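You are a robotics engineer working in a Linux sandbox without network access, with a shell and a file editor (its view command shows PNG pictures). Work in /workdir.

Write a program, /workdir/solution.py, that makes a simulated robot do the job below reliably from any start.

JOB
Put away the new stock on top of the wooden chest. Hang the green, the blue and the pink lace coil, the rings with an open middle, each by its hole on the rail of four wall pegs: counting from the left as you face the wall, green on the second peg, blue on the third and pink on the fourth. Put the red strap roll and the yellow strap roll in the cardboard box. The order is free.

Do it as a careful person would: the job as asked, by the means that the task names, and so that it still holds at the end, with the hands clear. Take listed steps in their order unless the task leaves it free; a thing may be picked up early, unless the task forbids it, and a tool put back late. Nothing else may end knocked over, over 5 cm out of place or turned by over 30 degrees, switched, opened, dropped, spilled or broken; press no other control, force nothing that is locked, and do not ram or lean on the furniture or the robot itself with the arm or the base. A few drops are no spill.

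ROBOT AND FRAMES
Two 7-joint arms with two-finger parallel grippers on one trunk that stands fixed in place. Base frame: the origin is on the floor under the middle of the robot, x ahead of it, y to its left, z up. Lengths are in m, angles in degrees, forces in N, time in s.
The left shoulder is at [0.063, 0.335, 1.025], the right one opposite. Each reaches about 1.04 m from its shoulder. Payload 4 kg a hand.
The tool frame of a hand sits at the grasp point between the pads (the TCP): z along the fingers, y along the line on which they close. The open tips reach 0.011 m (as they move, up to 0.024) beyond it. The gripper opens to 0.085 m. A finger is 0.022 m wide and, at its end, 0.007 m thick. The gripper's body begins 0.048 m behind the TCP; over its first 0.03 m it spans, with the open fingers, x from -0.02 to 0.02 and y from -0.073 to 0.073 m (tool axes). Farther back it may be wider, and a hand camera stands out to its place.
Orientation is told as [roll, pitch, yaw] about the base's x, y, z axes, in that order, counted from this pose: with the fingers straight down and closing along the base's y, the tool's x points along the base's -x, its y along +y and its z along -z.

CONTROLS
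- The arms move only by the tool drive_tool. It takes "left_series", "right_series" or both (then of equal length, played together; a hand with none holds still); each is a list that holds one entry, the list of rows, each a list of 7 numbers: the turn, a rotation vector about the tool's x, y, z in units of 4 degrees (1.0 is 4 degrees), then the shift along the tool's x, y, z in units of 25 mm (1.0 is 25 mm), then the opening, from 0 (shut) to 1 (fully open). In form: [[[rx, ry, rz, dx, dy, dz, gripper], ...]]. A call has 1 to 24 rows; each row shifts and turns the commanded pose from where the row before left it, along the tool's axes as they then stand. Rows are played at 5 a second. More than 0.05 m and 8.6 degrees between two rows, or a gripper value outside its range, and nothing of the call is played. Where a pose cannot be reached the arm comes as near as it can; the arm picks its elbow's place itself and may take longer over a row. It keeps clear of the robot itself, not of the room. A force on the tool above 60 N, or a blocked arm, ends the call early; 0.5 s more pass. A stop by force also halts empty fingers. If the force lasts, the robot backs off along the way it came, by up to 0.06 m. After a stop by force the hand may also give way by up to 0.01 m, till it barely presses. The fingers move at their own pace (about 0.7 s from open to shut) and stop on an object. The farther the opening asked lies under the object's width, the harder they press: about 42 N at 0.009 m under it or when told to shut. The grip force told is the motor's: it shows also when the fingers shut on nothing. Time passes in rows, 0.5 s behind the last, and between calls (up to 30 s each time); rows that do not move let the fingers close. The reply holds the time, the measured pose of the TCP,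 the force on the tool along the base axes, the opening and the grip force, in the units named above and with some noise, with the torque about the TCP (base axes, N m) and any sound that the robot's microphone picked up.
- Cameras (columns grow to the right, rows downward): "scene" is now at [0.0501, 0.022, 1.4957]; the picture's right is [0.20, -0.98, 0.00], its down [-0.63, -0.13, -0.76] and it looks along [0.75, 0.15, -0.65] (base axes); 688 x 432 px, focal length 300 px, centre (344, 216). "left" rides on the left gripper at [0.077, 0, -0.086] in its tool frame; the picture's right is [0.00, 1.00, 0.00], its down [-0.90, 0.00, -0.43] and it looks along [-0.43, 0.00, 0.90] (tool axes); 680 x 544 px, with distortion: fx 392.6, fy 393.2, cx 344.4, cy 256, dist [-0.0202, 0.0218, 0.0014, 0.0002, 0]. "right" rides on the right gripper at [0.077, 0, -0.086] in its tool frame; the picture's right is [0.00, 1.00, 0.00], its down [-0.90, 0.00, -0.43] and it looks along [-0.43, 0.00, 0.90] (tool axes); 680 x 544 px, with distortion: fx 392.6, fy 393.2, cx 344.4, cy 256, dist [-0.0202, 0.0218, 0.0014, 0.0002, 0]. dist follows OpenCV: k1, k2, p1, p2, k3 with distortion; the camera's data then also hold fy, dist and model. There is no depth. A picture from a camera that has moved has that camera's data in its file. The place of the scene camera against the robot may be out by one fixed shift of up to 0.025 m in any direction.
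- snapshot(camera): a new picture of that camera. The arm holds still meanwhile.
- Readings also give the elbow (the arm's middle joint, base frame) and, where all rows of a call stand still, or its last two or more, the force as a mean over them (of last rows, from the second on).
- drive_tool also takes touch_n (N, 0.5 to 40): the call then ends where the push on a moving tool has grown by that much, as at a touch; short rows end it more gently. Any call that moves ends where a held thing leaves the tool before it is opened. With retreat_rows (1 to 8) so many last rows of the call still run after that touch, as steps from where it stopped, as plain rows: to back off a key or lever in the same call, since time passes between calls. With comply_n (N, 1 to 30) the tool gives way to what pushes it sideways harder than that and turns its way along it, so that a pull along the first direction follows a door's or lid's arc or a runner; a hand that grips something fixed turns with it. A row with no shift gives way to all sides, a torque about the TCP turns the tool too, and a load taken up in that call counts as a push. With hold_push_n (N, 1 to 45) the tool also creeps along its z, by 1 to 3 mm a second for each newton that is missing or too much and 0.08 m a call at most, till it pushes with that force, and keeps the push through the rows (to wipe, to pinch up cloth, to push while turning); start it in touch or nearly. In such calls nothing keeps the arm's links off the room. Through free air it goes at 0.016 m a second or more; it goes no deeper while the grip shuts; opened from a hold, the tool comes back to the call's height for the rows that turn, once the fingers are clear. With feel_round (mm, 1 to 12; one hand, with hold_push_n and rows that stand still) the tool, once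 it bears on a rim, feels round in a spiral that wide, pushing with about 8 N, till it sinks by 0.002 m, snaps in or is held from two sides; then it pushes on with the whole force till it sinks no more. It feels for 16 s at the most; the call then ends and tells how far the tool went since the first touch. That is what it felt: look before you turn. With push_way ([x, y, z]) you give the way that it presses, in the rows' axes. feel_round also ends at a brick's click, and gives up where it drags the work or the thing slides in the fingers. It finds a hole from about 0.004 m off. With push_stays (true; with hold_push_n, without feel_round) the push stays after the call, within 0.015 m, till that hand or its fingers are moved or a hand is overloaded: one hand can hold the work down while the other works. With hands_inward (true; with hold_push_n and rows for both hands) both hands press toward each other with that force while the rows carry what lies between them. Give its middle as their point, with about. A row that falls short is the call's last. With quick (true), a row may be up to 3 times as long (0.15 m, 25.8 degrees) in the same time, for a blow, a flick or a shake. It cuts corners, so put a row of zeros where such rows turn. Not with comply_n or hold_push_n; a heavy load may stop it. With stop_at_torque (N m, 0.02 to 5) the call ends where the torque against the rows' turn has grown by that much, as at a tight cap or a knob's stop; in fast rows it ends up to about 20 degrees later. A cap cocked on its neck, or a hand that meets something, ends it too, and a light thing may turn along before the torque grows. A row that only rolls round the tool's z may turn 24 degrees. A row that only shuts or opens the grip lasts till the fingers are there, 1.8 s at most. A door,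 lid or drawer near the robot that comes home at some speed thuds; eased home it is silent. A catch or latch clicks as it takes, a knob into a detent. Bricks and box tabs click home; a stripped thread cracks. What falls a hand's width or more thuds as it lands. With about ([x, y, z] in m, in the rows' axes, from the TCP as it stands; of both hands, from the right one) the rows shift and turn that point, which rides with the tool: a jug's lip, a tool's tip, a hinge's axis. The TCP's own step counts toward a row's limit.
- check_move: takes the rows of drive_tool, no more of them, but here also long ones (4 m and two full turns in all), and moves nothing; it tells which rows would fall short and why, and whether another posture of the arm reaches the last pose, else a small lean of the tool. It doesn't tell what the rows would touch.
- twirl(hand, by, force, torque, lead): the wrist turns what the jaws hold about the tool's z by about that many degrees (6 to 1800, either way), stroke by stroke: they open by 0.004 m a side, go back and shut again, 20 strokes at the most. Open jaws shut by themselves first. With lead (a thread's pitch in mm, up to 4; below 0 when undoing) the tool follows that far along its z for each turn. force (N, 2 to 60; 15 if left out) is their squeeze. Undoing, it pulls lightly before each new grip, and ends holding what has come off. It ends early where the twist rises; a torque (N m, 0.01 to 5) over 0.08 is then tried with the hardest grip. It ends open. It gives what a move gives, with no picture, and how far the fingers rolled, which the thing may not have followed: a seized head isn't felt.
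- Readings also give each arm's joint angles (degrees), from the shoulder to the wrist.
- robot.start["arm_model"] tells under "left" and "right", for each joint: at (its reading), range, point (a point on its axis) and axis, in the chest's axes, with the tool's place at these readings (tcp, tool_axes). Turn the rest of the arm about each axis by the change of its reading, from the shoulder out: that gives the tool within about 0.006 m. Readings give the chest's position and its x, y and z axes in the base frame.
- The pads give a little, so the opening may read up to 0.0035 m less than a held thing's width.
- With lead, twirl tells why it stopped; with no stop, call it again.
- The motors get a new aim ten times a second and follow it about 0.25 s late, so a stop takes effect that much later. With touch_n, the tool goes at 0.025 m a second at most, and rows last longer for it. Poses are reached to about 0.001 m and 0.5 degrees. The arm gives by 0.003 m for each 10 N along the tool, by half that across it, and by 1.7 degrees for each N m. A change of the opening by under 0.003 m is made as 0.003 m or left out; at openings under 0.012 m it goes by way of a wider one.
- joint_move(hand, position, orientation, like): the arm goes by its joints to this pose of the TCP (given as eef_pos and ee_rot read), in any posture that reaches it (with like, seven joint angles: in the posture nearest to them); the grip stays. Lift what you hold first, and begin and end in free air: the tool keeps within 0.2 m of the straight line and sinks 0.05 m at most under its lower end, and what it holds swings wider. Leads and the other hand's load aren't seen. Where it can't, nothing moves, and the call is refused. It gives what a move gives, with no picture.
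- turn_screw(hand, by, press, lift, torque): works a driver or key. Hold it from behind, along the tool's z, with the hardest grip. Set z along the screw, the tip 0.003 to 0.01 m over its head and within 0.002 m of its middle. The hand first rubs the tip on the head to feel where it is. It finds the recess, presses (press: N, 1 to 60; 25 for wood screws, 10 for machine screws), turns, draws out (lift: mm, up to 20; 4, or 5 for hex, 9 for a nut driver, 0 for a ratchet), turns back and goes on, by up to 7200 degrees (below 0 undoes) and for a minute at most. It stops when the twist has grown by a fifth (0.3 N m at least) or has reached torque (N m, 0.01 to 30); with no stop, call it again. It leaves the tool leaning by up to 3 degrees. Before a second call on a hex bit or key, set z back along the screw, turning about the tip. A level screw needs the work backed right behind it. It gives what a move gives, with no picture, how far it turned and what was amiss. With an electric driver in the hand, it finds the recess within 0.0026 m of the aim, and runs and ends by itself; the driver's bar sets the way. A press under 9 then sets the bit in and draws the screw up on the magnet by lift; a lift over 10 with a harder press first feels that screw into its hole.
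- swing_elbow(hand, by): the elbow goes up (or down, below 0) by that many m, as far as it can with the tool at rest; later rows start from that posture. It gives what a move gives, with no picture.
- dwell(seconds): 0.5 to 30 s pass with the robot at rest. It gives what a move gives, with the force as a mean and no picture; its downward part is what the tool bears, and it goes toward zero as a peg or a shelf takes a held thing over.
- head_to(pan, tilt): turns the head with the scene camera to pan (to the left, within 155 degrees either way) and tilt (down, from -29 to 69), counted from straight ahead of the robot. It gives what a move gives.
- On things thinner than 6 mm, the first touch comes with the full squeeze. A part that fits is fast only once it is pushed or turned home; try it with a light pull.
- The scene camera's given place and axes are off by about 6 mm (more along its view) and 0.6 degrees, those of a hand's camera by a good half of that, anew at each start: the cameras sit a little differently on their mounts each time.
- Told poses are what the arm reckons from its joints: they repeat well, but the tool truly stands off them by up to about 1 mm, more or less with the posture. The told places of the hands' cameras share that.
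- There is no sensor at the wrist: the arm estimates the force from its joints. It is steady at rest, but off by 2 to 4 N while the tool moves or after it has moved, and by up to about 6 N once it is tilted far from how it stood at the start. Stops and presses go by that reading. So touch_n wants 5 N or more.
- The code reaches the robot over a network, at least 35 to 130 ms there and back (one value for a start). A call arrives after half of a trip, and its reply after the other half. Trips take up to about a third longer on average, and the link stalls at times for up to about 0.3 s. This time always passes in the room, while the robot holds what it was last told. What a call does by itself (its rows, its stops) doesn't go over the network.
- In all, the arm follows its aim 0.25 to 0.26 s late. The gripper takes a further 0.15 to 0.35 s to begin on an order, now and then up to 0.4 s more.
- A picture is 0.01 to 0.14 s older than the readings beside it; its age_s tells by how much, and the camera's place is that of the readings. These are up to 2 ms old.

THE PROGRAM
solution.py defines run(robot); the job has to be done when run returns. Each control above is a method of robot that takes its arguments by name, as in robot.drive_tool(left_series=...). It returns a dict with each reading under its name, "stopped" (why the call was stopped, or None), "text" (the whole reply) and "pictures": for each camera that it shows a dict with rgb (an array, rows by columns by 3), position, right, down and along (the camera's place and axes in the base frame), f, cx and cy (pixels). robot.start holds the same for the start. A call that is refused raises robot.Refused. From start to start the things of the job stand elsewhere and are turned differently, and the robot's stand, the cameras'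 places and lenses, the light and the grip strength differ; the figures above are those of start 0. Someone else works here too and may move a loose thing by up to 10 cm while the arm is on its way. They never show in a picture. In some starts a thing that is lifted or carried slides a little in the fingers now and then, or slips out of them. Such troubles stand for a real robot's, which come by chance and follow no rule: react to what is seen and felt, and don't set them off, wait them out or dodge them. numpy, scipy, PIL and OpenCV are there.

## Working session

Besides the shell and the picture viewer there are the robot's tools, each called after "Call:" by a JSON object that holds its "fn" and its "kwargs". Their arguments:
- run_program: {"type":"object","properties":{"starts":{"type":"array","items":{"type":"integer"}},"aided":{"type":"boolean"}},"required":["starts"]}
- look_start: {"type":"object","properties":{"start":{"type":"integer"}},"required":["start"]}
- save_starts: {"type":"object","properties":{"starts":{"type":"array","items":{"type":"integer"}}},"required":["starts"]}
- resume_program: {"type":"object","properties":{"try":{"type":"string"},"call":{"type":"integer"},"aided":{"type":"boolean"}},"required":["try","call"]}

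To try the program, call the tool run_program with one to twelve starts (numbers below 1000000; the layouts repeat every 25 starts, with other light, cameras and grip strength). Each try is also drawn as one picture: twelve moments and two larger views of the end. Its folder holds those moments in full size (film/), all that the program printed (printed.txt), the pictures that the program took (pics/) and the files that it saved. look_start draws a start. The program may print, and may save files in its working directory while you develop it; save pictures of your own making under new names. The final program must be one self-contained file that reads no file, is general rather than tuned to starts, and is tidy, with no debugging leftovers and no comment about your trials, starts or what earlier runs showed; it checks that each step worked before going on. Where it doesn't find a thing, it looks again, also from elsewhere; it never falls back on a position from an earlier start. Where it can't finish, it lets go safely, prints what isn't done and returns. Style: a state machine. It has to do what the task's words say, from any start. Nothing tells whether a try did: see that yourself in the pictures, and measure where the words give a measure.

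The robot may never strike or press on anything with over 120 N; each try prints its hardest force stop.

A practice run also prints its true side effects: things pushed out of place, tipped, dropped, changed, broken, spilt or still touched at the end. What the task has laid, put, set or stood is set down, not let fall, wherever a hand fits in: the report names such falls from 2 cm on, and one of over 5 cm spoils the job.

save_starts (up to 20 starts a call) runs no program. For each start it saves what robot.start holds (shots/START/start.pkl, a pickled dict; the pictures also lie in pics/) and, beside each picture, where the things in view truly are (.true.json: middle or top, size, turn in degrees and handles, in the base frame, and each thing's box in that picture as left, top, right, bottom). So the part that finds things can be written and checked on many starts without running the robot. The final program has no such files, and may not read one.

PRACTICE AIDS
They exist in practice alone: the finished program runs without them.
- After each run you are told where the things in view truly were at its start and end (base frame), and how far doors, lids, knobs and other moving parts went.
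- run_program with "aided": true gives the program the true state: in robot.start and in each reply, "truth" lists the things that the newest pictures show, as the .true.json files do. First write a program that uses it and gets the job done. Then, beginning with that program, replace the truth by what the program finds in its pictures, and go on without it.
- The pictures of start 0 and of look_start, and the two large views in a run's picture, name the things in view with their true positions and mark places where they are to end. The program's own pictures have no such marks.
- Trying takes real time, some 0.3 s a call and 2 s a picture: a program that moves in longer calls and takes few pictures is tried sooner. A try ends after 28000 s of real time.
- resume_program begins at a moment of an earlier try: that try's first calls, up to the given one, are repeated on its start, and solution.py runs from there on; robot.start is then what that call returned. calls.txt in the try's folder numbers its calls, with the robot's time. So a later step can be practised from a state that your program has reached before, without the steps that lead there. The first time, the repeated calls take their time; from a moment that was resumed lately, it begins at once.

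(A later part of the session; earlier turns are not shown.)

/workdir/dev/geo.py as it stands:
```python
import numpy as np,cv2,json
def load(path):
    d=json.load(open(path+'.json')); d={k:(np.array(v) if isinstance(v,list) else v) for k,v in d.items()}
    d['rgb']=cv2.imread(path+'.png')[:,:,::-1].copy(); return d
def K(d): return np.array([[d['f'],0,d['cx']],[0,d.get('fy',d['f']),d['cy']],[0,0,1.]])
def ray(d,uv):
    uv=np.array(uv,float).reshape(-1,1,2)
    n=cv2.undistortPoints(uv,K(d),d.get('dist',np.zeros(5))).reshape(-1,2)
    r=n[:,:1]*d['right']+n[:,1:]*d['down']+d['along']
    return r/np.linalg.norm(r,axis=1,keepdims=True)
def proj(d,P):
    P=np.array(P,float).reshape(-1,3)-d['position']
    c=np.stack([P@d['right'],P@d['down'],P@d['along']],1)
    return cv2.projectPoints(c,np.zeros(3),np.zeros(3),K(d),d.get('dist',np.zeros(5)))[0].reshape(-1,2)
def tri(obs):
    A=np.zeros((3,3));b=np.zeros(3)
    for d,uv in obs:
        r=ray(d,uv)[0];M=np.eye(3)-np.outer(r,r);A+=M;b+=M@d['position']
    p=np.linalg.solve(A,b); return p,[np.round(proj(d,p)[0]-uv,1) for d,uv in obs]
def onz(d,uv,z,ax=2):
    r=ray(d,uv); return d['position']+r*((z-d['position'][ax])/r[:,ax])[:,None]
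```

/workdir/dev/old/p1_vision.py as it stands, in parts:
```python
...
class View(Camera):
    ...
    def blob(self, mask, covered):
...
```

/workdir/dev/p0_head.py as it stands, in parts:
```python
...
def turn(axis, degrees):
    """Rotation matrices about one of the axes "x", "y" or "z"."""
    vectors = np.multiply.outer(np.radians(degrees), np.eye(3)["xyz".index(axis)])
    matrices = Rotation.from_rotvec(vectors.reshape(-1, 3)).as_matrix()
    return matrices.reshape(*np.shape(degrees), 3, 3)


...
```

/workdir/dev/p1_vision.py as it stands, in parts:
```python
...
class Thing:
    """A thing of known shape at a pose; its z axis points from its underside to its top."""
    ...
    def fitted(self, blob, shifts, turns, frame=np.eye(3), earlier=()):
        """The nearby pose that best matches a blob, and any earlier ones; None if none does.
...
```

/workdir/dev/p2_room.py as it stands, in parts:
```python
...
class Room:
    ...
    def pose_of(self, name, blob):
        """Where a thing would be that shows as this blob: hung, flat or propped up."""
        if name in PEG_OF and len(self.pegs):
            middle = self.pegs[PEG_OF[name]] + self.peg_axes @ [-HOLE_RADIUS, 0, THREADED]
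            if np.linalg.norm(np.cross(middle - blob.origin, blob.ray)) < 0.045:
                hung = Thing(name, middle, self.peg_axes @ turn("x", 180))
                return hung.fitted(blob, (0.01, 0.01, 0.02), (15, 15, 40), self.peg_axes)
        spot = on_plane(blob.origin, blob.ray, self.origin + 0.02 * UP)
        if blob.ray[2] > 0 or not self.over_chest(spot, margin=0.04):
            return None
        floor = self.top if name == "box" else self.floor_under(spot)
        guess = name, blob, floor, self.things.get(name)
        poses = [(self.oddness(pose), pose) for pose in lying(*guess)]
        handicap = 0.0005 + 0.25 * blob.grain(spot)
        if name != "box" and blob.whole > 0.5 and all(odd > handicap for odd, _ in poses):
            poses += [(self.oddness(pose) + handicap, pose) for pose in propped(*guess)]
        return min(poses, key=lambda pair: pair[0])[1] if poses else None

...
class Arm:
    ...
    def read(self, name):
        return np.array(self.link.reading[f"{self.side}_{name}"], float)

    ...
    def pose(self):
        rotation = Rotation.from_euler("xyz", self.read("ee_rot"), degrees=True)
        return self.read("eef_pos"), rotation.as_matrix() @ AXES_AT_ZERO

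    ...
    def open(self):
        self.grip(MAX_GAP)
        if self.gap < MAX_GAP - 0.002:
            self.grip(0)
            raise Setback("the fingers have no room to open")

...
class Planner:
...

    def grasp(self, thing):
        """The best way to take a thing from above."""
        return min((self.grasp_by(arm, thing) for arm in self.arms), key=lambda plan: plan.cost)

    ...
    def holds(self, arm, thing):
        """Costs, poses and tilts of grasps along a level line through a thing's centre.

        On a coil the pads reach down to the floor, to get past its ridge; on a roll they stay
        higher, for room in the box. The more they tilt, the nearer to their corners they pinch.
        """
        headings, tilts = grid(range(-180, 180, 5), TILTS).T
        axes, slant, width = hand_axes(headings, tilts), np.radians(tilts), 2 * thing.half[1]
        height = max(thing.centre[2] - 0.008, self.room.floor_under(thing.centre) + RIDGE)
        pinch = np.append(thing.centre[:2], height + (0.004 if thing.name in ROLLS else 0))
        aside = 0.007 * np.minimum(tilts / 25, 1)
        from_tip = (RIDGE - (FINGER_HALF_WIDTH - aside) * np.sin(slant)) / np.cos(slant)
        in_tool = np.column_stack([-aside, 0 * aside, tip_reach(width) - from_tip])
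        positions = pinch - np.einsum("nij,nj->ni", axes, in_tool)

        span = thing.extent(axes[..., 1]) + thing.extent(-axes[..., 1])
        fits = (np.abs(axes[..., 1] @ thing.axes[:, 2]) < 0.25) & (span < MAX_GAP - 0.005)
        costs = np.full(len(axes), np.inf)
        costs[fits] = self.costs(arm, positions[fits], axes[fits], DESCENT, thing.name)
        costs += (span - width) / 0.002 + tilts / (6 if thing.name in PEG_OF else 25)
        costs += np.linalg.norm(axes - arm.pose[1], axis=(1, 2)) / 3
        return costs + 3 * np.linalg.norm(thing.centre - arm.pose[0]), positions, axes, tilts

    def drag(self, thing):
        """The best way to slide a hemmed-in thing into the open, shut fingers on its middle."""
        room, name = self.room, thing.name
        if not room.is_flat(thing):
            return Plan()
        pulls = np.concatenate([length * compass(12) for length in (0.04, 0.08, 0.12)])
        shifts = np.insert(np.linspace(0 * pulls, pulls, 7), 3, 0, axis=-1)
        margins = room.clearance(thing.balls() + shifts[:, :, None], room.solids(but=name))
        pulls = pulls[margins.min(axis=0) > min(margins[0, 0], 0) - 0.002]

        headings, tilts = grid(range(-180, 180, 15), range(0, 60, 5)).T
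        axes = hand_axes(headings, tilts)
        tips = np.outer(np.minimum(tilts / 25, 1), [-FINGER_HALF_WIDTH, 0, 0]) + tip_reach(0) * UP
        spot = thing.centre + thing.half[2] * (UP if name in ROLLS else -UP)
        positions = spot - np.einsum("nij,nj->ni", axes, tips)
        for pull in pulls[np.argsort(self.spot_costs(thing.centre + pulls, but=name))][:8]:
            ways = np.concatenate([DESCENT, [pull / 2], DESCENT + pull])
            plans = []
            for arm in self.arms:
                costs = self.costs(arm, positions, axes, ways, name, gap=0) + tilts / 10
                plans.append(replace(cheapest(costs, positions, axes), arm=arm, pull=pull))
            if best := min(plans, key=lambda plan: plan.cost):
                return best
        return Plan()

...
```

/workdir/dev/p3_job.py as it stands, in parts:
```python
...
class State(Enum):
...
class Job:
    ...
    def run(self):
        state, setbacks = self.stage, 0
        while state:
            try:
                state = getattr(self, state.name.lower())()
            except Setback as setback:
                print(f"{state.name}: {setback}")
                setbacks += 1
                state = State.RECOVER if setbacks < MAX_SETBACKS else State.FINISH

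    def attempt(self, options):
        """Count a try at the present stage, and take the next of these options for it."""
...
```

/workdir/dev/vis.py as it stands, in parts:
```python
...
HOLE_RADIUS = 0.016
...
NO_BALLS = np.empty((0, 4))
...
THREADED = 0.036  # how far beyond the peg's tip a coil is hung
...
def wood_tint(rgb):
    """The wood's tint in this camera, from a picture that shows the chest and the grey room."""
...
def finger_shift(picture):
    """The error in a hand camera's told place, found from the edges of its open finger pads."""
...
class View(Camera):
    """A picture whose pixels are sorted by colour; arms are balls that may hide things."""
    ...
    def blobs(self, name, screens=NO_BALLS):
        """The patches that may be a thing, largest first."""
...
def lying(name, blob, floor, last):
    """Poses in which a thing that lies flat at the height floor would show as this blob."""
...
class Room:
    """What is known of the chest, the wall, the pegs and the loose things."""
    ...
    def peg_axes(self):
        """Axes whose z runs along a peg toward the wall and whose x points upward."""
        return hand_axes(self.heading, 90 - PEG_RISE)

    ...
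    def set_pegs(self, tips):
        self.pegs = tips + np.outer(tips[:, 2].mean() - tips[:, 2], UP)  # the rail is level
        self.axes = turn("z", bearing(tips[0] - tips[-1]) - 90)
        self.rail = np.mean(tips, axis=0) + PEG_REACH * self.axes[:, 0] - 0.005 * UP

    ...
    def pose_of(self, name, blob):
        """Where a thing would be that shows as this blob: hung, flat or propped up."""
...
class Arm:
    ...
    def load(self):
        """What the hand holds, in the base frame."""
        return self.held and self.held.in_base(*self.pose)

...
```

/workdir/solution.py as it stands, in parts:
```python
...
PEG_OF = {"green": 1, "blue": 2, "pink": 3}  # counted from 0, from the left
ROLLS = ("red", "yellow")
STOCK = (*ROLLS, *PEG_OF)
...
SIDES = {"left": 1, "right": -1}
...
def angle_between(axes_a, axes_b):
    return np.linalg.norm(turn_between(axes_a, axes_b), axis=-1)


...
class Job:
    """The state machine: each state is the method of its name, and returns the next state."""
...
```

```bash
cd /workdir && ls runs/036_start208/pics | grep png | tail -45 | tr '\n' ' '; cat dev/pics.py; cat dev/t_obs.py; cat dev/build.sh; cat dev/dbg.py
```

```text
090_right.png 092_right.png 095_right.png 103_scene.png 105_left.png 107_left.png 110_left.png 115_left.png 122_left.png 125_scene.png 127_left.png 129_left.png 132_left.png 138_left.png 140_left.png 147_scene.png 149_right.png 152_right.png 155_right.png 163_scene.png 165_right.png 169_scene.png 171_right.png 175_scene.png 177_right.png 179_right.png 181_right.png 186_right.png 188_right.png 190_right.png 197_scene.png 199_right.png 203_scene.png 205_right.png 209_scene.png 211_right.png 215_scene.png 217_right.png 221_scene.png 223_right.png 227_scene.png 229_right.png 233_scene.png 235_right.png 239_scene.png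 import sys,re,glob; sys.path.insert(0,'/workdir/dev')
def pic_files(run):
    calls=[int(m[1]) for l in open(f'/workdir/runs/{run}/log.txt') if (m:=re.match(r'  #(\d+) snapshot',l))]
    fs=[f for f in sorted(glob.glob(f'/workdir/runs/{run}/pics/*.png'),key=lambda f:int(f.split('/')[-1].split('_')[0])) if not f.split('/')[-1].startswith('000')]
    return dict(zip(calls,fs))
if __name__=='__main__':
    from mont import mont
    import cv2
    P=pic_files(sys.argv[1]); ims=[]
    for c in sys.argv[4:]:
        im=cv2.imread(P[int(c)]); cv2.putText(im,'#'+c,(5,25),0,0.9,(0,255,255),2); ims.append(im)
    mont(ims,'/tmp/m.png',int(sys.argv[2]),float(sys.argv[3]))
# replay Room.observe over a run's snapshots and compare with the logged truth
from replay import *; from vis import *; import time
np.set_printoptions(precision=3,suppress=True,linewidth=200)
run=sys.argv[1]; a,b=(int(x) for x in sys.argv[2:4]); only=sys.argv[4:]
C=contexts(run); jobs=sorted(glob.glob(f'/workdir/runs/{run}/job_*.pkl')); j=pickle.load(open([x for x in jobs if int(x[-7:-4])<=a][-1],'rb'))
room=Room(j['rail'],j['origin'][2]); room.axes=j['axes']; room.pegs=j['pegs']; room.things={k:Thing(**v) for k,v in j['things'].items()}
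n=0; tgt=None; held={}; TR={}
for l in open(f'/workdir/runs/{run}/log.txt'):
    m=re.match(r'  #(\d+)',l)
    if m: n=int(m[1])
    if l.startswith('=='): st,tgt=l.split()[1:3]
    if m: held[n]=(st,tgt)
    m=re.match(r' +seen (\w+) .*true (\[.*?\]) yaw (\d+) tilt (\w+)',l)
    if m: TR[n,m[1]]=m.groups()[1:]
for n,c in C.items():
    if not a<=n<=b: continue
    st,tgt=held[n]
    if st=='GRASP': room.things.pop(tgt,None); continue
    if st=='HANG': continue
    before=dict(room.things); t0=time.time(); v=view(c); seen=room.observe(v,Thing(tgt,np.array([0,0,0.006]),np.eye(3)).in_base(c['arms'][c['cam']][0],c['arms'][c['cam']][1]@turn('y',-np.degrees(np.arctan2(c['arms'][c['cam']][1][2,0],-c['arms'][c['cam']][1][2,2])))) if st in('BOX','RELAY') and c['cam']!='scene' else None)
    print('#%d %s %s %s %.1fs'%(n,c['cam'],st,tgt,time.time()-t0))
    for k in SHAPES:
        if k in seen and (not only or k in only):
            t=room.things[k]
            if before.get(k) is not t: print('    %s %s yaw %.0f lean %.0f mf %.1f dbt %.1f'%(k,t.centre,bearing(t.axes[:,0])%180,t.lean,t.misfit*1e3,t.doubt*1e3),TR.get((n,k),''))
#!/bin/bash
cd /workdir; cat dev/p0_head.py dev/p1_vision.py dev/p2_room.py dev/p3_job.py > dev/vis.py
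if [ "$1" = final ]; then cp dev/vis.py solution.py; else cat dev/vis.py dev/dbg.py > solution.py; fi
python3 -m py_compile solution.py && wc -l solution.py


# ===== development only =====
import pickle as _pk, time as _time, traceback as _tb
_LOG = open("log.txt", "w")
def _log(*a):
    print(*a, file=_LOG, flush=True)
np.set_printoptions(precision=4, suppress=True, linewidth=220)
def _fmt(t):
    return "%s %s yaw %.0f lean %.0f mf %.1f dbt %.1f" % (t.name, t.centre, bearing(t.axes[:, 0]) % 180, t.lean, t.misfit * 1e3, t.doubt * 1e3)
_N = [0]; _JOB = [None]; _TRUTH = [None]
_call = Link.call
def _lcall(self, control, **a):
    try:
        return _call(self, control, **a)
    finally:
        _N[0] += 1; r = self.reading
        h = a.get("hand") or ("left" if "left_series" in a else "right" if "right_series" in a else None)
        if h: _log("  #%d %.1f %s %s p %s rpy %s q %s F %s gap %s %s" % (_N[0], r["clock"], control[:5], h[0], r[h + "_eef_pos"], r[h + "_ee_rot"], [int(x) for x in r[h + "_joint angles"]], r[h + "_contact_force"], r[h + "_finger_gap"], r["stopped"] or ""))
        else: _log("  #%d %s %s" % (_N[0], control, a))
        if control == "snapshot": _TRUTH[0] = r.get("truth")
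Link.call = _lcall
def _near(t):
    c = [x for x in (_TRUTH[0] or []) if "centre" in x and "drawer" not in x["name"]]
    if not c: return ""
    x = min(c, key=lambda x: np.linalg.norm(t.centre - x["centre"]))
    return " | true %s yaw %.0f tilt %s err %s" % (x["centre"], x["yaw"] % 180, x.get("tilt"), np.round((t.centre - x["centre"]) * 1e3, 1))
_obs = Room.observe
def _lobs(self, view, *a, **k):
    before = dict(self.things); seen = _obs(self, view, *a, **k)
    for n in SHAPES:
        if n in seen: t = self.things[n]; _log("      seen", _fmt(t), "*" if before.get(n) is not t else "(kept)", _near(t))
    return seen
Room.observe = _lobs
_lih = Job.between_fingers
def _llih(self, *a):
    t = _lih(self, *a); w = t.in_base(*self.arm.pose)
    _log("      in hand", t.centre,  "level tilt %.0f" % level_tilt(t), "yaw %.0f" % (bearing(t.axes[:, 0]) % 180), _near(w)); return t
Job.between_fingers = _llih
for _n in ("grasp", "drag", "boxing", "hanging", "relay"):
    def _w(f, n):
        def g(self, *a):
            self.depth = getattr(self, "depth", 0) + 1; t0 = _time.time()
            try: p = f(self, *a)
            finally: self.depth -= 1
            if not self.depth:
                if not p: _log("      plan", n, None)
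                else: _log("      plan %s cost %.1f %s %s heading %.0f tilt %.0f pull %s direct %s (%.1fs)" % (n, p.cost, p.arm.side if p.arm else "", p.position, bearing(p.axes[:, 1]) + 90, np.degrees(np.arctan2(p.axes[2, 0], -p.axes[2, 2])), p.pull, p.direct, _time.time() - t0))
            return p
        return g
    setattr(Planner, _n, _w(getattr(Planner, _n), _n))
for _s in State:
    def _w(f, s):
        def g(self):
            _log("==", s.name, self.target, "call", _N[0])
            if s is State.SURVEY or s is State.AIM:
                _pk.dump(dict(origin=self.room.origin, rail=self.room.rail, axes=self.room.axes, pegs=self.room.pegs, things={k: vars(replace(v, blobs=())) for k, v in self.room.things.items()}, shift=self.shift, wood=self.wood, reading={k: v for k, v in self.link.reading.items() if k != "pictures"}), open("job_%03d.pkl" % _N[0], "wb"))
            try: return f(self)
            except Setback as e:
                _log("!! SETBACK", s.name, e); raise
            except Exception:
                _log(_tb.format_exc()); raise
            finally:
                if s in (State.FIND_PEGS, State.FEEL_TOP) and self.room: _log("   room", self.room.origin, self.room.heading, np.array(self.room.pegs).ravel(), self.shift)
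        return g
    setattr(Job, _s.name.lower(), _w(getattr(Job, _s.name.lower()), _s))
```

```bash
cd /workdir && python3 - <<'E'
import cv2,numpy as np
fs=['175_scene','199_right','205_right','235_right']
ims=[cv2.imread(f'runs/036_start208/pics/{f}.png') for f in fs]
ims=[cv2.resize(i,(680,544)) if i.shape[0]!=544 else i for i in ims]
fs2=['171_right']
cv2.imwrite('/tmp/m.png',np.vstack([np.hstack([cv2.imread('runs/036_start208/pics/171_right.png'),ims[1]]),np.hstack(ims[2:])]))
E
cat runs/036_start208/pics/199_right.json; cat dev/replay.py
```

```text
{"position": [0.8127, -0.1481, 1.0534], "right": [-0.0002, -1.0, 0.0006], "down": [-0.963, 0.0004, 0.2695], "along": [-0.2696, -0.0004, -0.963], "f": 392.6, "cx": 344.4, "cy": 256.0, "fy": 393.2, "dist": [-0.0202, 0.0218, 0.0014, 0.0002, 0], "model": "radial", "age_s": 0.035}import sys,re,glob,pickle,json,ast; sys.path.insert(0,'/workdir/dev')
import numpy as np, cv2, geo
from pics import pic_files
import vis
def contexts(run):
    """call -> dict(cam, pic, arms{side:(pos,axes,q,gap)})"""
    P=pic_files(run); arms={}; out={}
    job=pickle.load(open(sorted(glob.glob(f'/workdir/runs/{run}/job_*.pkl'))[-1],'rb'))
    for l in open(f'/workdir/runs/{run}/log.txt'):
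        m=re.match(r'  #(\d+) [\d.]+ \w+ ([lr]) p (\[.*?\]) rpy (\[.*?\]) q (\[.*?\]) F \[.*?\] gap ([\d.]+)',l)
        if m:
            A=vis.Rotation.from_euler('xyz',eval(m[4]),degrees=True).as_matrix()@np.diag([-1.,1,-1])
            arms[{'l':'left','r':'right'}[m[2]]]=(np.array(eval(m[3])),A,np.array(eval(m[5]),float),float(m[6]))
        m=re.match(r"  #(\d+) snapshot \{'camera': '(\w+)'",l)
        if m and int(m[1]) in P: out[int(m[1])]=dict(cam=m[2],file=P[int(m[1])][:-4],arms=dict(arms),job=job)
    return out
def view(c):
    b=[vis.arm_balls(p,A,vis.pose_for(s,q)[2],g) for s,(p,A,q,g) in c['arms'].items()]
    pic=geo.load(c['file']); v=vis.View(pic,c['job']['shift'][c['cam']],c['job']['wood'][c['cam']],np.concatenate(b)); v.rgb=pic['rgb']; return v
def project(v,P): return v.pixels((np.asarray(P)-v.origin)@v.axes)
```

View /tmp/m.png

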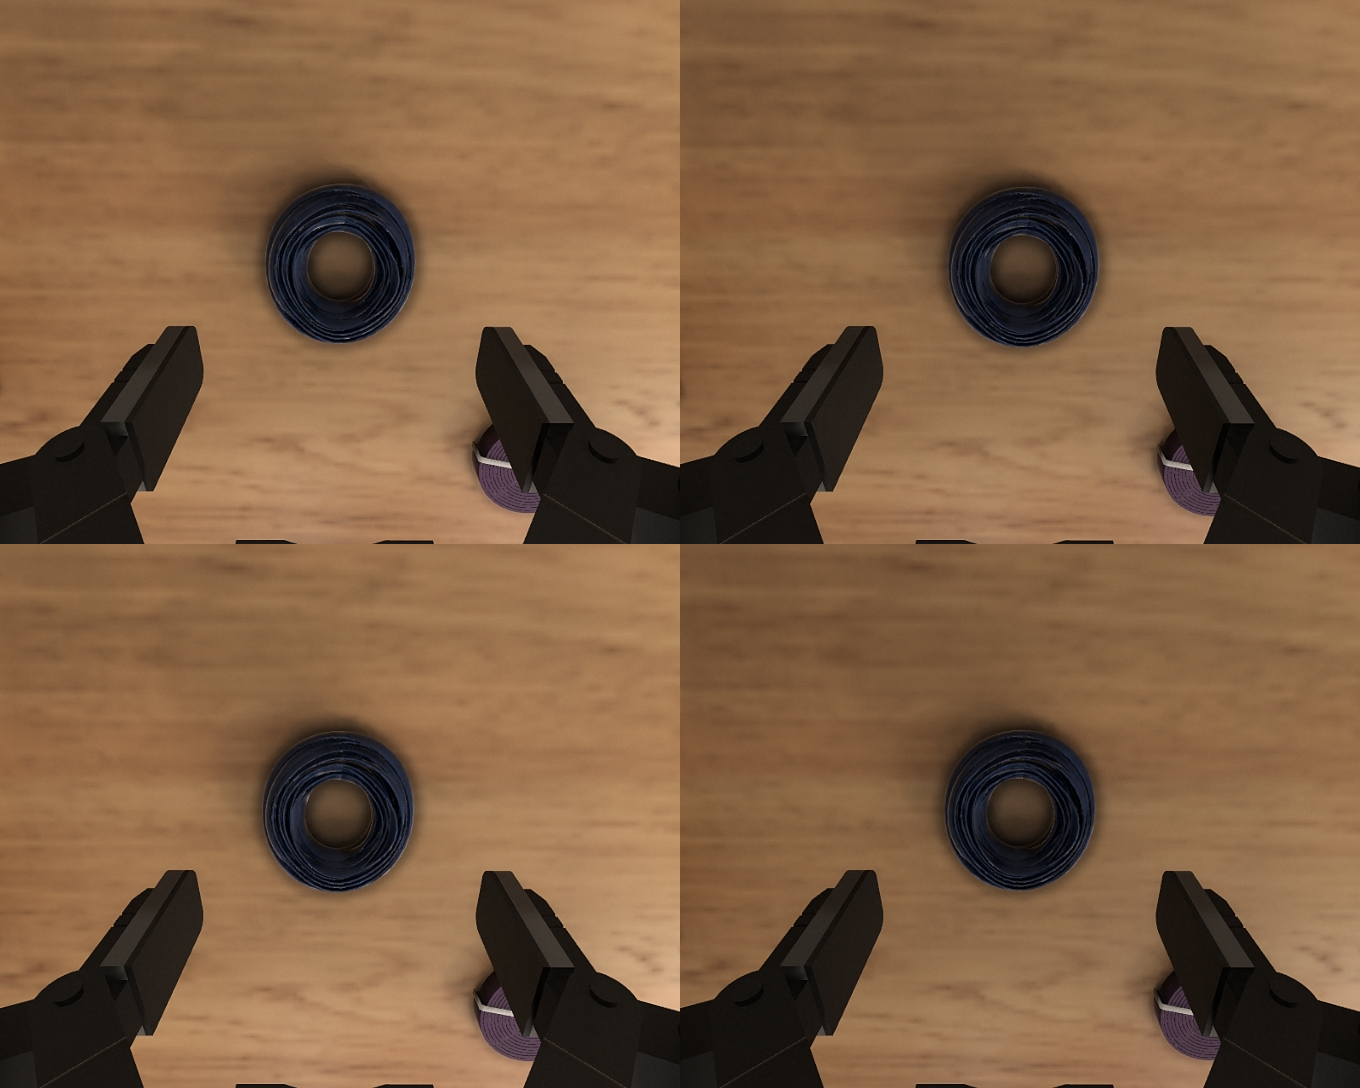

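```bash
cd /workdir && cat > dev/t_208.py <<'E'
import sys; sys.path.insert(0,'/workdir/dev')
import geo, numpy as np
from vis import *
np.set_printoptions(precision=4,suppress=True)
d='/workdir/runs/036_start208/pics/'
first=geo.load(d+'010_right'); wood=wood_tint(first['rgb']); shift=finger_shift(first)
room=Room(np.array([0.9,-0.04,1.15]),0.86)
room.set_pegs(np.array([[0.835-0.04,y,1.162] for y in (0.2,0.04,-0.12,-0.28)]))
for f in ('171_right','199_right','235_right'):
    v=View(geo.load(d+f),shift,wood,NO_BALLS)
    for b in v.blobs('blue'):
        middle=room.pegs[2]+room.peg_axes@[-HOLE_RADIUS,0,THREADED]
        print(f,'area',b.area,'whole',b.whole,'line distance',np.linalg.norm(np.cross(middle-b.origin,b.ray)),'along',(middle-b.origin)@b.ray)
        p=room.pose_of('blue',b); print('  pose',p and (p.centre,p.misfit))
        print('  lying',[(p.centre,round(p.misfit,4)) for p in lying('blue',b,0.86,None)][:2])
E
python3 dev/t_208.py; ls runs/036_start200/pics | grep png | tr '\n' ' '; cut -c1-80 runs/036_start200/calls.txt | sed -n 25,70p
```

```text
171_right area 13081 whole 1.0 line distance 0.03177587305094716 along -0.08881837500631608
  pose None
  lying [(array([ 0.7526, -0.1495,  0.8705]), np.float64(0.0005)), (array([ 0.7547, -0.1494,  0.8684]), np.float64(0.0014))]
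199_right area 13161 whole 1.0 line distance 0.03180459544968164 along -0.09034734721434678
  pose None
  lying [(array([ 0.7525, -0.1496,  0.8703]), np.float64(0.0005)), (array([ 0.7546, -0.1496,  0.8683]), np.float64(0.0015))]
235_right area 13239 whole 1.0 line distance 0.033052660128288676 along -0.09012162040932703
  pose None
  lying [(array([ 0.7527, -0.1495,  0.8703]), np.float64(0.0005)), (array([ 0.7547, -0.1494,  0.8683]), np.float64(0.0015))]
000_left.png 000_right.png 000_scene.png 004_left.png 009_right.png 013_scene.png 016_left.png 018_left.png 022_right.png 025_right.png 027_right.png 038_scene.png 041_left.png 043_left.png 046_left.png 052_scene.png 055_left.png 057_left.png 060_left.png 067_left.png 068_scene.png 075_left.png 078_scene.png 080_right.png 083_right.png 085_right.png 090_right.png 099_scene.png 101_left.png 103_left.png 106_left.png 110_left.png 112_left.png 119_left.png 122_scene.png 124_left.png 126_left.png 129_left.png 134_left.png 137_left.png 144_scene.png 146_right.png 148_right.png 150_right.png 156_right.png 158_right.png 165_scene.png 167_right.png 169_right.png 171_right.png 176_right.png 178_right.png 185_scene.png 25 57.1 s drive_tool
26 58.5 s drive_tool
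27 60.7 s drive_tool
28 63.9 s drive_tool
29 64.0 s snapshot
30 70.2 s drive_tool
31 70.3 s snapshot
32 72.4 s drive_tool
33 72.5 s snapshot
34 77.1 s drive_tool
35 77.2 s snapshot
36 79.0 s drive_tool
37 80.4 s drive_tool
38 81.5 s drive_tool
39 86.2 s drive_tool
40 86.3 s snapshot
41 94.0 s drive_tool
42 94.1 s snapshot
43 96.8 s drive_tool
44 96.9 s snapshot
45 102.2 s drive_tool
46 102.2 s snapshot
47 104.8 s drive_tool
48 107.0 s drive_tool
49 110.4 s drive_tool
50 112.3 s joint_move
51 113.2 s drive_tool
52 113.3 s snapshot
53 114.1 s snapshot
54 119.6 s drive_tool
55 123.1 s drive_tool
56 125.1 s drive_tool
57 126.9 s drive_tool
58 128.2 s drive_tool
59 128.3 s snapshot
60 132.6 s drive_tool
61 132.7 s snapshot
62 139.1 s drive_tool
63 139.2 s snapshot
64 141.0 s drive_tool
65 141.1 s snapshot
66 145.6 s drive_tool
67 145.7 s snapshot
68 148.1 s drive_tool
69 150.2 s drive_tool
70 153.1 s drive_tool
```

```bash
cd /workdir && python3 - <<'E'
import cv2,numpy as np
fs=['041_left','043_left','046_left','055_left']
ims=[cv2.imread(f'runs/036_start200/pics/{f}.png') for f in fs]
cv2.imwrite('/tmp/m.png',np.vstack([np.hstack(ims[:2]),np.hstack(ims[2:])]))
E
for f in 041 043 046 055; do cut -c1-200 runs/036_start200/pics/${f}_left.json; echo; done
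```

```text
{"position": [0.9062, 0.0211, 1.078], "right": [-0.3413, -0.9399, -0.0036], "down": [-0.9099, 0.3313, -0.2494], "along": [0.2355, -0.0819, -0.9684], "f": 392.6, "cx": 344.4, "cy": 256.0, "fy": 393.2, 

{"position": [0.9023, 0.023, 1.0769], "right": [-0.3402, -0.9404, -0.0031], "down": [-0.91, 0.33, -0.2509], "along": [0.2369, -0.0826, -0.968], "f": 392.6, "cx": 344.4, "cy": 256.0, "fy": 393.2, "dist

{"position": [0.9027, 0.0232, 0.997], "right": [-0.3469, -0.9379, 0.0022], "down": [-0.9082, 0.3354, -0.2504], "along": [0.2341, -0.0888, -0.9682], "f": 392.6, "cx": 344.4, "cy": 256.0, "fy": 393.2, "

{"position": [0.8742, 0.0172, 1.0748], "right": [-0.3416, -0.9399, 0.0001], "down": [-0.9374, 0.3407, -0.0735], "along": [0.0691, -0.0251, -0.9973], "f": 392.6, "cx": 344.4, "cy": 256.0, "fy": 393.2, 
```

View /tmp/m.png

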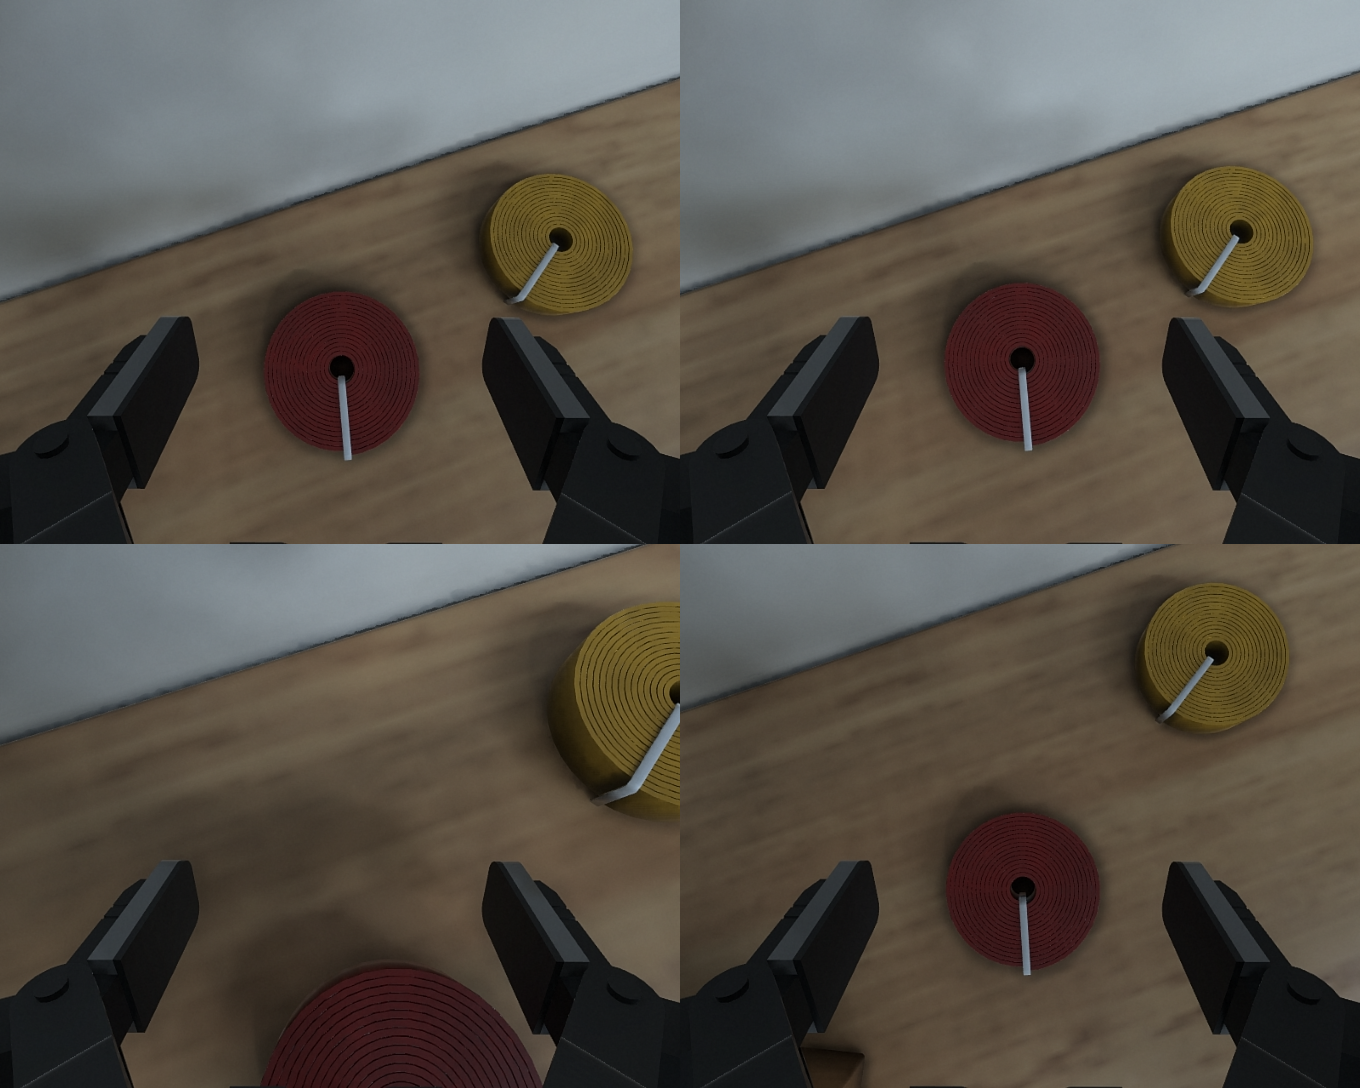

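```bash
cd /workdir && mkdir -p dev/old/v9 && cp dev/p*.py dev/old/v9/ && python3 - <<'E'
import re
def sub(path, old, new):
    s=open(path).read(); assert s.count(old)==1,(path,old,s.count(old)); open(path,'w').write(s.replace(old,new))
sub('dev/p2_room.py','''            if np.linalg.norm(np.cross(middle - blob.origin, blob.ray)) < 0.045:
                hung = Thing(name, middle, self.peg_axes @ turn("x", 180))
                return hung.fitted(blob, (0.01, 0.01, 0.02), (15, 15, 40), self.peg_axes)
''','''            sighted = blob.origin + blob.ray * np.linalg.norm(middle - blob.origin)
            if np.linalg.norm(sighted - middle) < 0.045:
                hung = Thing(name, middle, self.peg_axes @ turn("x", 180))
                if pose := hung.fitted(blob, (0.01, 0.01, 0.02), (15, 15, 40), self.peg_axes):
                    return pose
''')
E
grep -n "self.relays = Counter" dev/p*.py; grep -n "except Setback as setback" dev/p*.py; tail -c 200 dev/p1_vision.py | cat -A | tail -4; tail -c 200 dev/p0_head.py | cat -A | tail -3; head -3 dev/p1_vision.py dev/p2_room.py dev/p3_job.py; tail -3 dev/p2_room.py
```

```text
dev/p2_room.py:379:        self.relays = Counter()  # how often each thing has been set down to be taken anew
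dev/p3_job.py:43:            except Setback as setback:
= [other for other in trusted if blob.pairs_with(other)][:2]$
    fits = [g.fitted(blob, (0.05, 0.05, 0.01), (30, 30, 40), earlier=earlier) for g in guesses]$
    return [pose for pose in fits if pose]$
    radii = np.append(balls[:, 3], FOREARM_RADII)$
    return np.insert(centres, 3, radii, axis=-1)$
$
==> dev/p1_vision.py <==
# ------------------------------------------------------------------ pictures



==> dev/p2_room.py <==
# ------------------------------------------------------------------ the room



==> dev/p3_job.py <==
# ------------------------------------------------------------------- the job


    return np.degrees(np.arctan2(-axis[0], axis[2]))
```

```bash
cd /workdir && python3 - <<'E'
def sub(path, old, new):
    s=open(path).read(); assert s.count(old)==1,(path,old,s.count(old)); open(path,'w').write(s.replace(old,new))
for f in ('p0_head','p1_vision','p2_room'):
    p=f'dev/{f}.py'; s=open(p).read().rstrip('\n')+'\n\n\n'; open(p,'w').write(s)
sub('dev/p2_room.py','''        self.relays = Counter()  # how often each thing has been set down to be taken anew
''','''        self.relays = Counter()  # how often each thing has been set down to be taken anew
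        self.misses = {name: [] for name in STOCK}  # the tool's axes in plans that came to nothing
''')
sub('dev/p2_room.py','''    def grasp(self, thing):
        """The best way to take a thing from above."""
''','''    def staleness(self, name, axes):
        """What it costs to come at a thing in a way that has failed more than once."""
        misses = sum(angle_between(axes, tried) < 25 for tried in self.misses[name])
        return 6 * np.maximum(misses - 1, 0)

    def grasp(self, thing):
        """The best way to take a thing from above."""
''')
sub('dev/p2_room.py','''        costs += np.linalg.norm(axes - arm.pose[1], axis=(1, 2)) / 3
''','''        costs += np.linalg.norm(axes - arm.pose[1], axis=(1, 2)) / 3
        costs += self.staleness(thing.name, axes)
''')
sub('dev/p2_room.py','''        positions = spot - np.einsum("nij,nj->ni", axes, tips)
''','''        positions = spot - np.einsum("nij,nj->ni", axes, tips)
        effort = tilts / 10 + self.staleness(name, axes)
''')
sub('dev/p2_room.py','''name, gap=0) + tilts / 10
''','''name, gap=0) + effort
''')
sub('dev/p3_job.py','''                setbacks += 1
''','''                setbacks += 1
                if state in (State.AIM, State.DRAG, State.GRASP):
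                    self.planner.misses[self.target].append(self.plan.axes)
''')
E
dev/build.sh final && python3 dev/t_208.py && awk 'length>100' solution.py; cat dev/t_hard.py | head -40; ls dev/sab_*
```

```text
1679 solution.py
171_right area 13081 whole 1.0 line distance 0.03177587305094716 along -0.08881837500631608
  pose (array([ 0.7526, -0.1495,  0.8705]), np.float64(0.00048786647533748096))
  lying [(array([ 0.7526, -0.1495,  0.8705]), np.float64(0.0005)), (array([ 0.7547, -0.1494,  0.8684]), np.float64(0.0014))]
199_right area 13161 whole 1.0 line distance 0.03180459544968164 along -0.09034734721434678
  pose (array([ 0.7525, -0.1496,  0.8703]), np.float64(0.0004692972213525603))
  lying [(array([ 0.7525, -0.1496,  0.8703]), np.float64(0.0005)), (array([ 0.7546, -0.1496,  0.8683]), np.float64(0.0015))]
235_right area 13239 whole 1.0 line distance 0.033052660128288676 along -0.09012162040932703
  pose (array([ 0.7527, -0.1495,  0.8703]), np.float64(0.000450851289106296))
  lying [(array([ 0.7527, -0.1495,  0.8703]), np.float64(0.0005)), (array([ 0.7547, -0.1494,  0.8683]), np.float64(0.0015))]
import sys; sys.path.insert(0,'/workdir/dev')
from t_rand import *
# each stock thing moved by up to 10 cm; can it be grasped or dragged free?
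res=Counter()
for s in range(int(sys.argv[1]),int(sys.argv[2])):
    T=rand(s); g=np.random.default_rng(s+7); room,L,arms,P=world(T)
    for n in ROLLS:
        t=room.things[n]; c0=t.centre.copy()
        for _ in range(50):
            a=g.uniform(0,6.283); t.centre=c0+g.uniform(0.04,0.1)*np.array([np.cos(a),np.sin(a),0])
            if room.clearance(t.balls(),room.solids(but=n))>0.003 and not room.over_box(t.centre) and room.over_chest(t.centre,-0.04): break
        else: t.centre=c0
        c1=t.centre.copy(); r='NODRAG'
        for k in range(4):
            if any(np.isfinite(P.holds(a,t)[0]).any() for a in arms): r='grasp after %d'%k; break
            d=P.drag(t)
            if not d: break
            t.centre=t.centre+d.pull
        res[r]+=1
        if r=='NODRAG': print(s,n,k,c1,'wall',room.origin[0],'box',room.things['box'].centre,round(T['box']['yaw']%180),'gap %.3f'%room.clearance(t.balls(),room.solids(but=n)),flush=True)
        t.centre=c0
print(res)
dev/sab_drag.py
dev/sab_drop.py
dev/sab_end.py
```

```bash
cd /workdir && dev/build.sh && cat > dev/sab_blind.py <<'E'

_pose_of = Room.pose_of
def _blind(self, name, blob):
    if name in PEG_OF and len(self.pegs) and blob.ray[2] < -0.8:
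        middle = self.pegs[PEG_OF[name]] + self.peg_axes @ [-HOLE_RADIUS, 0, THREADED]
        if np.linalg.norm(np.cross(middle - blob.origin, blob.ray)) < 0.045:
            return None
    return _pose_of(self, name, blob)
Room.pose_of = _blind
_put = Job.is_put_away
Job.is_put_away = lambda self, name: name in ROLLS or _put(self, name)
E
cat dev/sab_blind.py >> solution.py
```

```text
1745 solution.py
```

Call:
{"fn": "resume_program", "kwargs": {"try": "036_start208", "call": 145, "aided": true}}

```text
start 208: the program ran to its end; ended at 610 s after 144 calls; force stops 0; side effects: none; picture: runs/037_start208/film.png
truly, at the start (base frame, m): lace coil middle [0.529, -0.048, 0.871], turned 117.0 degrees; third coil peg top [0.835, -0.12, 1.162], turned -90.0 degrees; lace coil middle [0.532, 0.082, 0.871], turned -151.0 degrees; second coil peg top [0.835, 0.04, 1.162], turned -90.0 degrees; lace coil middle [0.515, -0.203, 0.871], turned -158.0 degrees; fourth coil peg top [0.835, -0.28, 1.162], turned -90.0 degrees; wide strap roll middle [0.788, -0.019, 0.869], turned 159.0 degrees; order box middle [0.776, 0.135, 0.885], turned -171.0 degrees; wide strap roll middle [0.837, -0.328, 0.869], turned -131.0 degrees
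truly, at the end (base frame, m): lace coil middle [0.755, -0.149, 0.871], turned -5.0 degrees; third coil peg top [0.835, -0.12, 1.162], turned -90.0 degrees; lace coil middle [0.828, 0.04, 1.146], turned 48.0 degrees; second coil peg top [0.835, 0.04, 1.162], turned -90.0 degrees; lace coil middle [0.515, -0.203, 0.871], turned -158.0 degrees; fourth coil peg top [0.835, -0.28, 1.162], turned -90.0 degrees; wide strap roll middle [0.739, 0.116, 0.873], turned -174.0 degrees; order box middle [0.776, 0.135, 0.885], turned -171.0 degrees; wide strap roll middle [0.827, 0.13, 0.873], turned -112.0 degrees; narrow strap roll middle [0.638, -0.26, 0.866], turned 78.0 degrees
truly, parts that move: top stock chest drawer slides from 0 (shut) to 343 (open) mm: 0 at the start, 0 to 0 on the way, 0 at the end; second stock chest drawer slides from 0 (shut) to 343 (open) mm: 0 at the start, 0 to 0 on the way, 0 at the end
FIND_PEGS: the pegs are not clearly seen
FIND_PEGS: the pegs are not clearly seen
FIND_PEGS: the pegs are not clearly seen
FIND_PEGS: the pegs are not clearly seen
FIND_PEGS: the pegs are not clearly seen
FIND_PEGS: the pegs are not clearly seen
FIND_PEGS: the pegs are not clearly seen
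FIND_PEGS: the pegs are not clearly seen
FIND_PEGS: the pegs are not clearly seen
FIND_PEGS: the pegs are not clearly seen
Not done: the red strap roll
Not done: the yellow strap roll
Not done: the green lace coil
Not done: the blue lace coil
Not done: the pink lace coil
```

```bash
cd /workdir && grep -h "   room" runs/*_start{8,33,58,108}/log.txt 2>/dev/null | tail -3 | cut -c1-260
```

```text
   room [ 0.9026 -0.0402  0.8598] 0.07714370210601372 [ 0.7962  0.2008  1.1594  0.7946  0.0398  1.1594  0.795  -0.1203  1.1594  0.7968 -0.2816  1.1594] {'left': array([-0.0004,  0.0001, -0.0063]), 'right': array([-0.0019,  0.0033, -0.0019]), 'scene': array([-0
   room [ 0.8978 -0.0385  0.862 ] 0.31092586959955787 [ 0.79    0.1995  1.1612  0.7902  0.0409  1.1612  0.7906 -0.1183  1.1612  0.7926 -0.2784  1.1612] {'left': array([-0.0021,  0.0008, -0.0039]), 'right': array([ 0.0011, -0.002 ,  0.0011]), 'scene': array([ 0
   room [ 0.8978 -0.0385  0.8598] 0.31092586959955787 [ 0.79    0.1995  1.1612  0.7902  0.0409  1.1612  0.7906 -0.1183  1.1612  0.7926 -0.2784  1.1612] {'left': array([-0.0021,  0.0008, -0.0039]), 'right': array([ 0.0011, -0.002 ,  0.0011]), 'scene': array([ 0
```

```bash
cd /workdir && cat >> dev/sab_blind.py <<'E'
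def _fp(self):
    self.room.set_pegs(np.array([[0.793, y, 1.160] for y in (0.2, 0.04, -0.12, -0.28)]))
    self.stage = State.FEEL_TOP
    return self.stage
Job.find_pegs = _fp
E
dev/build.sh && cat dev/sab_blind.py >> solution.py
```

```text
1745 solution.py
```

Call:
{"fn": "resume_program", "kwargs": {"try": "036_start208", "call": 145, "aided": true}}

```text
start 208: the program ran to its end; ended at 451 s after 56 calls; force stops 0; side effects: none; picture: runs/038_start208/film.png
truly, at the start (base frame, m): lace coil middle [0.529, -0.048, 0.871], turned 117.0 degrees; third coil peg top [0.835, -0.12, 1.162], turned -90.0 degrees; lace coil middle [0.532, 0.082, 0.871], turned -151.0 degrees; second coil peg top [0.835, 0.04, 1.162], turned -90.0 degrees; lace coil middle [0.515, -0.203, 0.871], turned -158.0 degrees; fourth coil peg top [0.835, -0.28, 1.162], turned -90.0 degrees; wide strap roll middle [0.788, -0.019, 0.869], turned 159.0 degrees; order box middle [0.776, 0.135, 0.885], turned -171.0 degrees; wide strap roll middle [0.837, -0.328, 0.869], turned -131.0 degrees
truly, at the end (base frame, m): lace coil middle [0.833, -0.119, 1.143], turned 90.0 degrees; third coil peg top [0.835, -0.12, 1.162], turned -90.0 degrees; lace coil middle [0.828, 0.04, 1.146], turned 48.0 degrees; second coil peg top [0.835, 0.04, 1.162], turned -90.0 degrees; lace coil middle [0.833, -0.281, 1.144], turned 4.0 degrees; fourth coil peg top [0.835, -0.28, 1.162], turned -90.0 degrees; wide strap roll middle [0.739, 0.116, 0.873], turned -174.0 degrees; order box middle [0.776, 0.135, 0.885], turned -171.0 degrees; wide strap roll middle [0.827, 0.13, 0.873], turned -112.0 degrees; narrow strap roll middle [0.638, -0.26, 0.866], turned 78.0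 degrees
truly, parts that move: top stock chest drawer slides from 0 (shut) to 343 (open) mm: 0 at the start, 0 to 0 on the way, 0 at the end; second stock chest drawer slides from 0 (shut) to 343 (open) mm: 0 at the start, 0 to 0 on the way, 0 at the end
```

```bash
cd /workdir && grep -E "^==|plan|SETBACK|seen blue" runs/038_start208/log.txt | cut -c1-200 | head -40; ls runs/038_start208/pics | grep png | tr '\n' ' '
```

```text
== FIND_CHEST None call 0
      seen blue [ 0.7546 -0.1487  0.8711] yaw 176 lean 0 mf 0.4 dbt 9.0 *  | true [0.755, -0.149, 0.871] yaw 175 tilt 0 err [-0.4  0.3  0.1]
      seen blue [ 0.7479 -0.1504  0.8711] yaw 168 lean 0 mf 0.3 dbt 7.3 *  | true [0.755, -0.149, 0.871] yaw 175 tilt 0 err [-7.1 -1.4  0.1]
== FEEL_TOP None call 8
== SURVEY None call 16
      seen blue [ 0.7479 -0.1504  0.8705] yaw 168 lean 0 mf 0.3 dbt 7.3 (kept)  | true [0.755, -0.149, 0.871] yaw 175 tilt 0 err [-7.1 -1.4 -0.5]
== CHOOSE None call 18
== AIM blue call 18
      plan grasp cost 3.8 right [ 0.7488 -0.1505  0.8762] heading -10 tilt 10 pull None direct True (0.2s)
      seen blue [ 0.7526 -0.1493  0.8702] yaw 168 lean 0 mf 0.4 dbt 3.3 *  | true [0.755, -0.149, 0.871] yaw 175 tilt 0 err [-2.4 -0.3 -0.8]
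      plan grasp cost 2.4 right [ 0.7536 -0.1494  0.8762] heading -10 tilt 10 pull None direct True (0.1s)
      seen blue [ 0.7526 -0.1496  0.8702] yaw 169 lean 0 mf 0.4 dbt 3.3 *  | true [0.755, -0.149, 0.871] yaw 175 tilt 0 err [-2.4 -0.6 -0.8]
== GRASP blue call 22
== HANG blue call 26
      plan hanging cost 0.3  [ 0.8213 -0.12    1.1566] heading 0 tilt 92 pull None direct True (0.0s)
      plan hanging cost 0.4  [ 0.8222 -0.1196  1.1567] heading 0 tilt 92 pull None direct True (0.0s)
== SURVEY blue call 36
      seen blue [ 0.8276 -0.1196  1.1444] yaw 28 lean 83 mf 0.0 dbt 4.0 (kept)  | true [0.833, -0.119, 1.143] yaw 90 tilt 90 err [-5.4 -0.6  1.4]
== CHOOSE blue call 38
== AIM pink call 38
      plan grasp cost 2.0 right [ 0.5108 -0.2038  0.8738] heading 20 tilt 0 pull None direct True (0.2s)
      plan grasp cost 1.3 right [ 0.5134 -0.2034  0.8738] heading 25 tilt 0 pull None direct True (0.4s)
== GRASP pink call 42
== HANG pink call 46
      plan hanging cost 0.4  [ 0.8239 -0.28    1.1545] heading 0 tilt 82 pull None direct True (0.1s)
      plan hanging cost 0.1  [ 0.8227 -0.2808  1.1555] heading 0 tilt 82 pull None direct True (0.0s)
== SURVEY pink call 54
      seen blue [ 0.8276 -0.1196  1.1444] yaw 28 lean 83 mf 0.0 dbt 4.0 (kept)  | true [0.833, -0.119, 1.143] yaw 90 tilt 90 err [-5.4 -0.6  1.4]
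== CHOOSE pink call 56
== FINISH pink call 56
180_scene.png 182_left.png 185_right.png 188_scene.png 190_right.png 199_scene.png 201_right.png 203_right.png 205_right.png 212_right.png 214_right.png 221_scene.png 223_right.png 225_right.png 227_right.png 232_right.png 234_right.png 240_scene.png 
```

```bash
cd /workdir && python3 - <<'E'
s=open('dev/sab_blind.py').read()
a=s.index('_pose_of = '); b=s.index('_put = ')
s=s[:a]+'''_B = {}
_view = Job.view
def _bview(self, camera):
    _B["blind"] = False
    if camera in SIDES and self.target == "blue" and not self.arm.held and self.arm.pose[1][2, 2] < -0.5:
        _B["blind"] = angle_between(_B.setdefault("axes", self.arm.pose[1]), self.arm.pose[1]) < 40
    return _view(self, camera)
Job.view = _bview
_pose_of = Room.pose_of
Room.pose_of = lambda self, name, blob: None if name == "blue" and _B["blind"] else _pose_of(self, name, blob)
'''+s[b:]
open('dev/sab_blind.py','w').write(s)
E
dev/build.sh && cat dev/sab_blind.py >> solution.py
```

```text
1745 solution.py
```

Call:
{"fn": "resume_program", "kwargs": {"try": "036_start208", "call": 145, "aided": true}}

```text
start 208: the program ran to its end; ended at 567 s after 109 calls; force stops 0; side effects: none; picture: runs/039_start208/film.png
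truly, at the start (base frame, m): lace coil middle [0.529, -0.048, 0.871], turned 117.0 degrees; third coil peg top [0.835, -0.12, 1.162], turned -90.0 degrees; lace coil middle [0.532, 0.082, 0.871], turned -151.0 degrees; second coil peg top [0.835, 0.04, 1.162], turned -90.0 degrees; lace coil middle [0.515, -0.203, 0.871], turned -158.0 degrees; fourth coil peg top [0.835, -0.28, 1.162], turned -90.0 degrees; wide strap roll middle [0.788, -0.019, 0.869], turned 159.0 degrees; order box middle [0.776, 0.135, 0.885], turned -171.0 degrees; wide strap roll middle [0.837, -0.328, 0.869], turned -131.0 degrees
truly, at the end (base frame, m): lace coil middle [0.839, -0.121, 1.143], turned 94.0 degrees; third coil peg top [0.835, -0.12, 1.162], turned -90.0 degrees; lace coil middle [0.828, 0.04, 1.146], turned 48.0 degrees; second coil peg top [0.835, 0.04, 1.162], turned -90.0 degrees; lace coil middle [0.835, -0.281, 1.144], turned -3.0 degrees; fourth coil peg top [0.835, -0.28, 1.162], turned -90.0 degrees; wide strap roll middle [0.739, 0.116, 0.873], turned -174.0 degrees; order box middle [0.776, 0.135, 0.885], turned -171.0 degrees; wide strap roll middle [0.827, 0.13, 0.873], turned -112.0 degrees; narrow strap roll middle [0.638, -0.26, 0.866], turned 78.0 degrees
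truly, parts that move: top stock chest drawer slides from 0 (shut) to 343 (open) mm: 0 at the start, 0 to 0 on the way, 0 at the end; second stock chest drawer slides from 0 (shut) to 343 (open) mm: 0 at the start, 0 to 0 on the way, 0 at the end
AIM: the blue one is not under the hand
AIM: the blue one is not under the hand
AIM: the blue one is not under the hand
AIM: the blue one is not under the hand
AIM: the blue one is not under the hand
AIM: the blue one is not under the hand
HANG: stopped in row 1 (right hand): the held thing left the tool; the commanded pose is now the measured one
```

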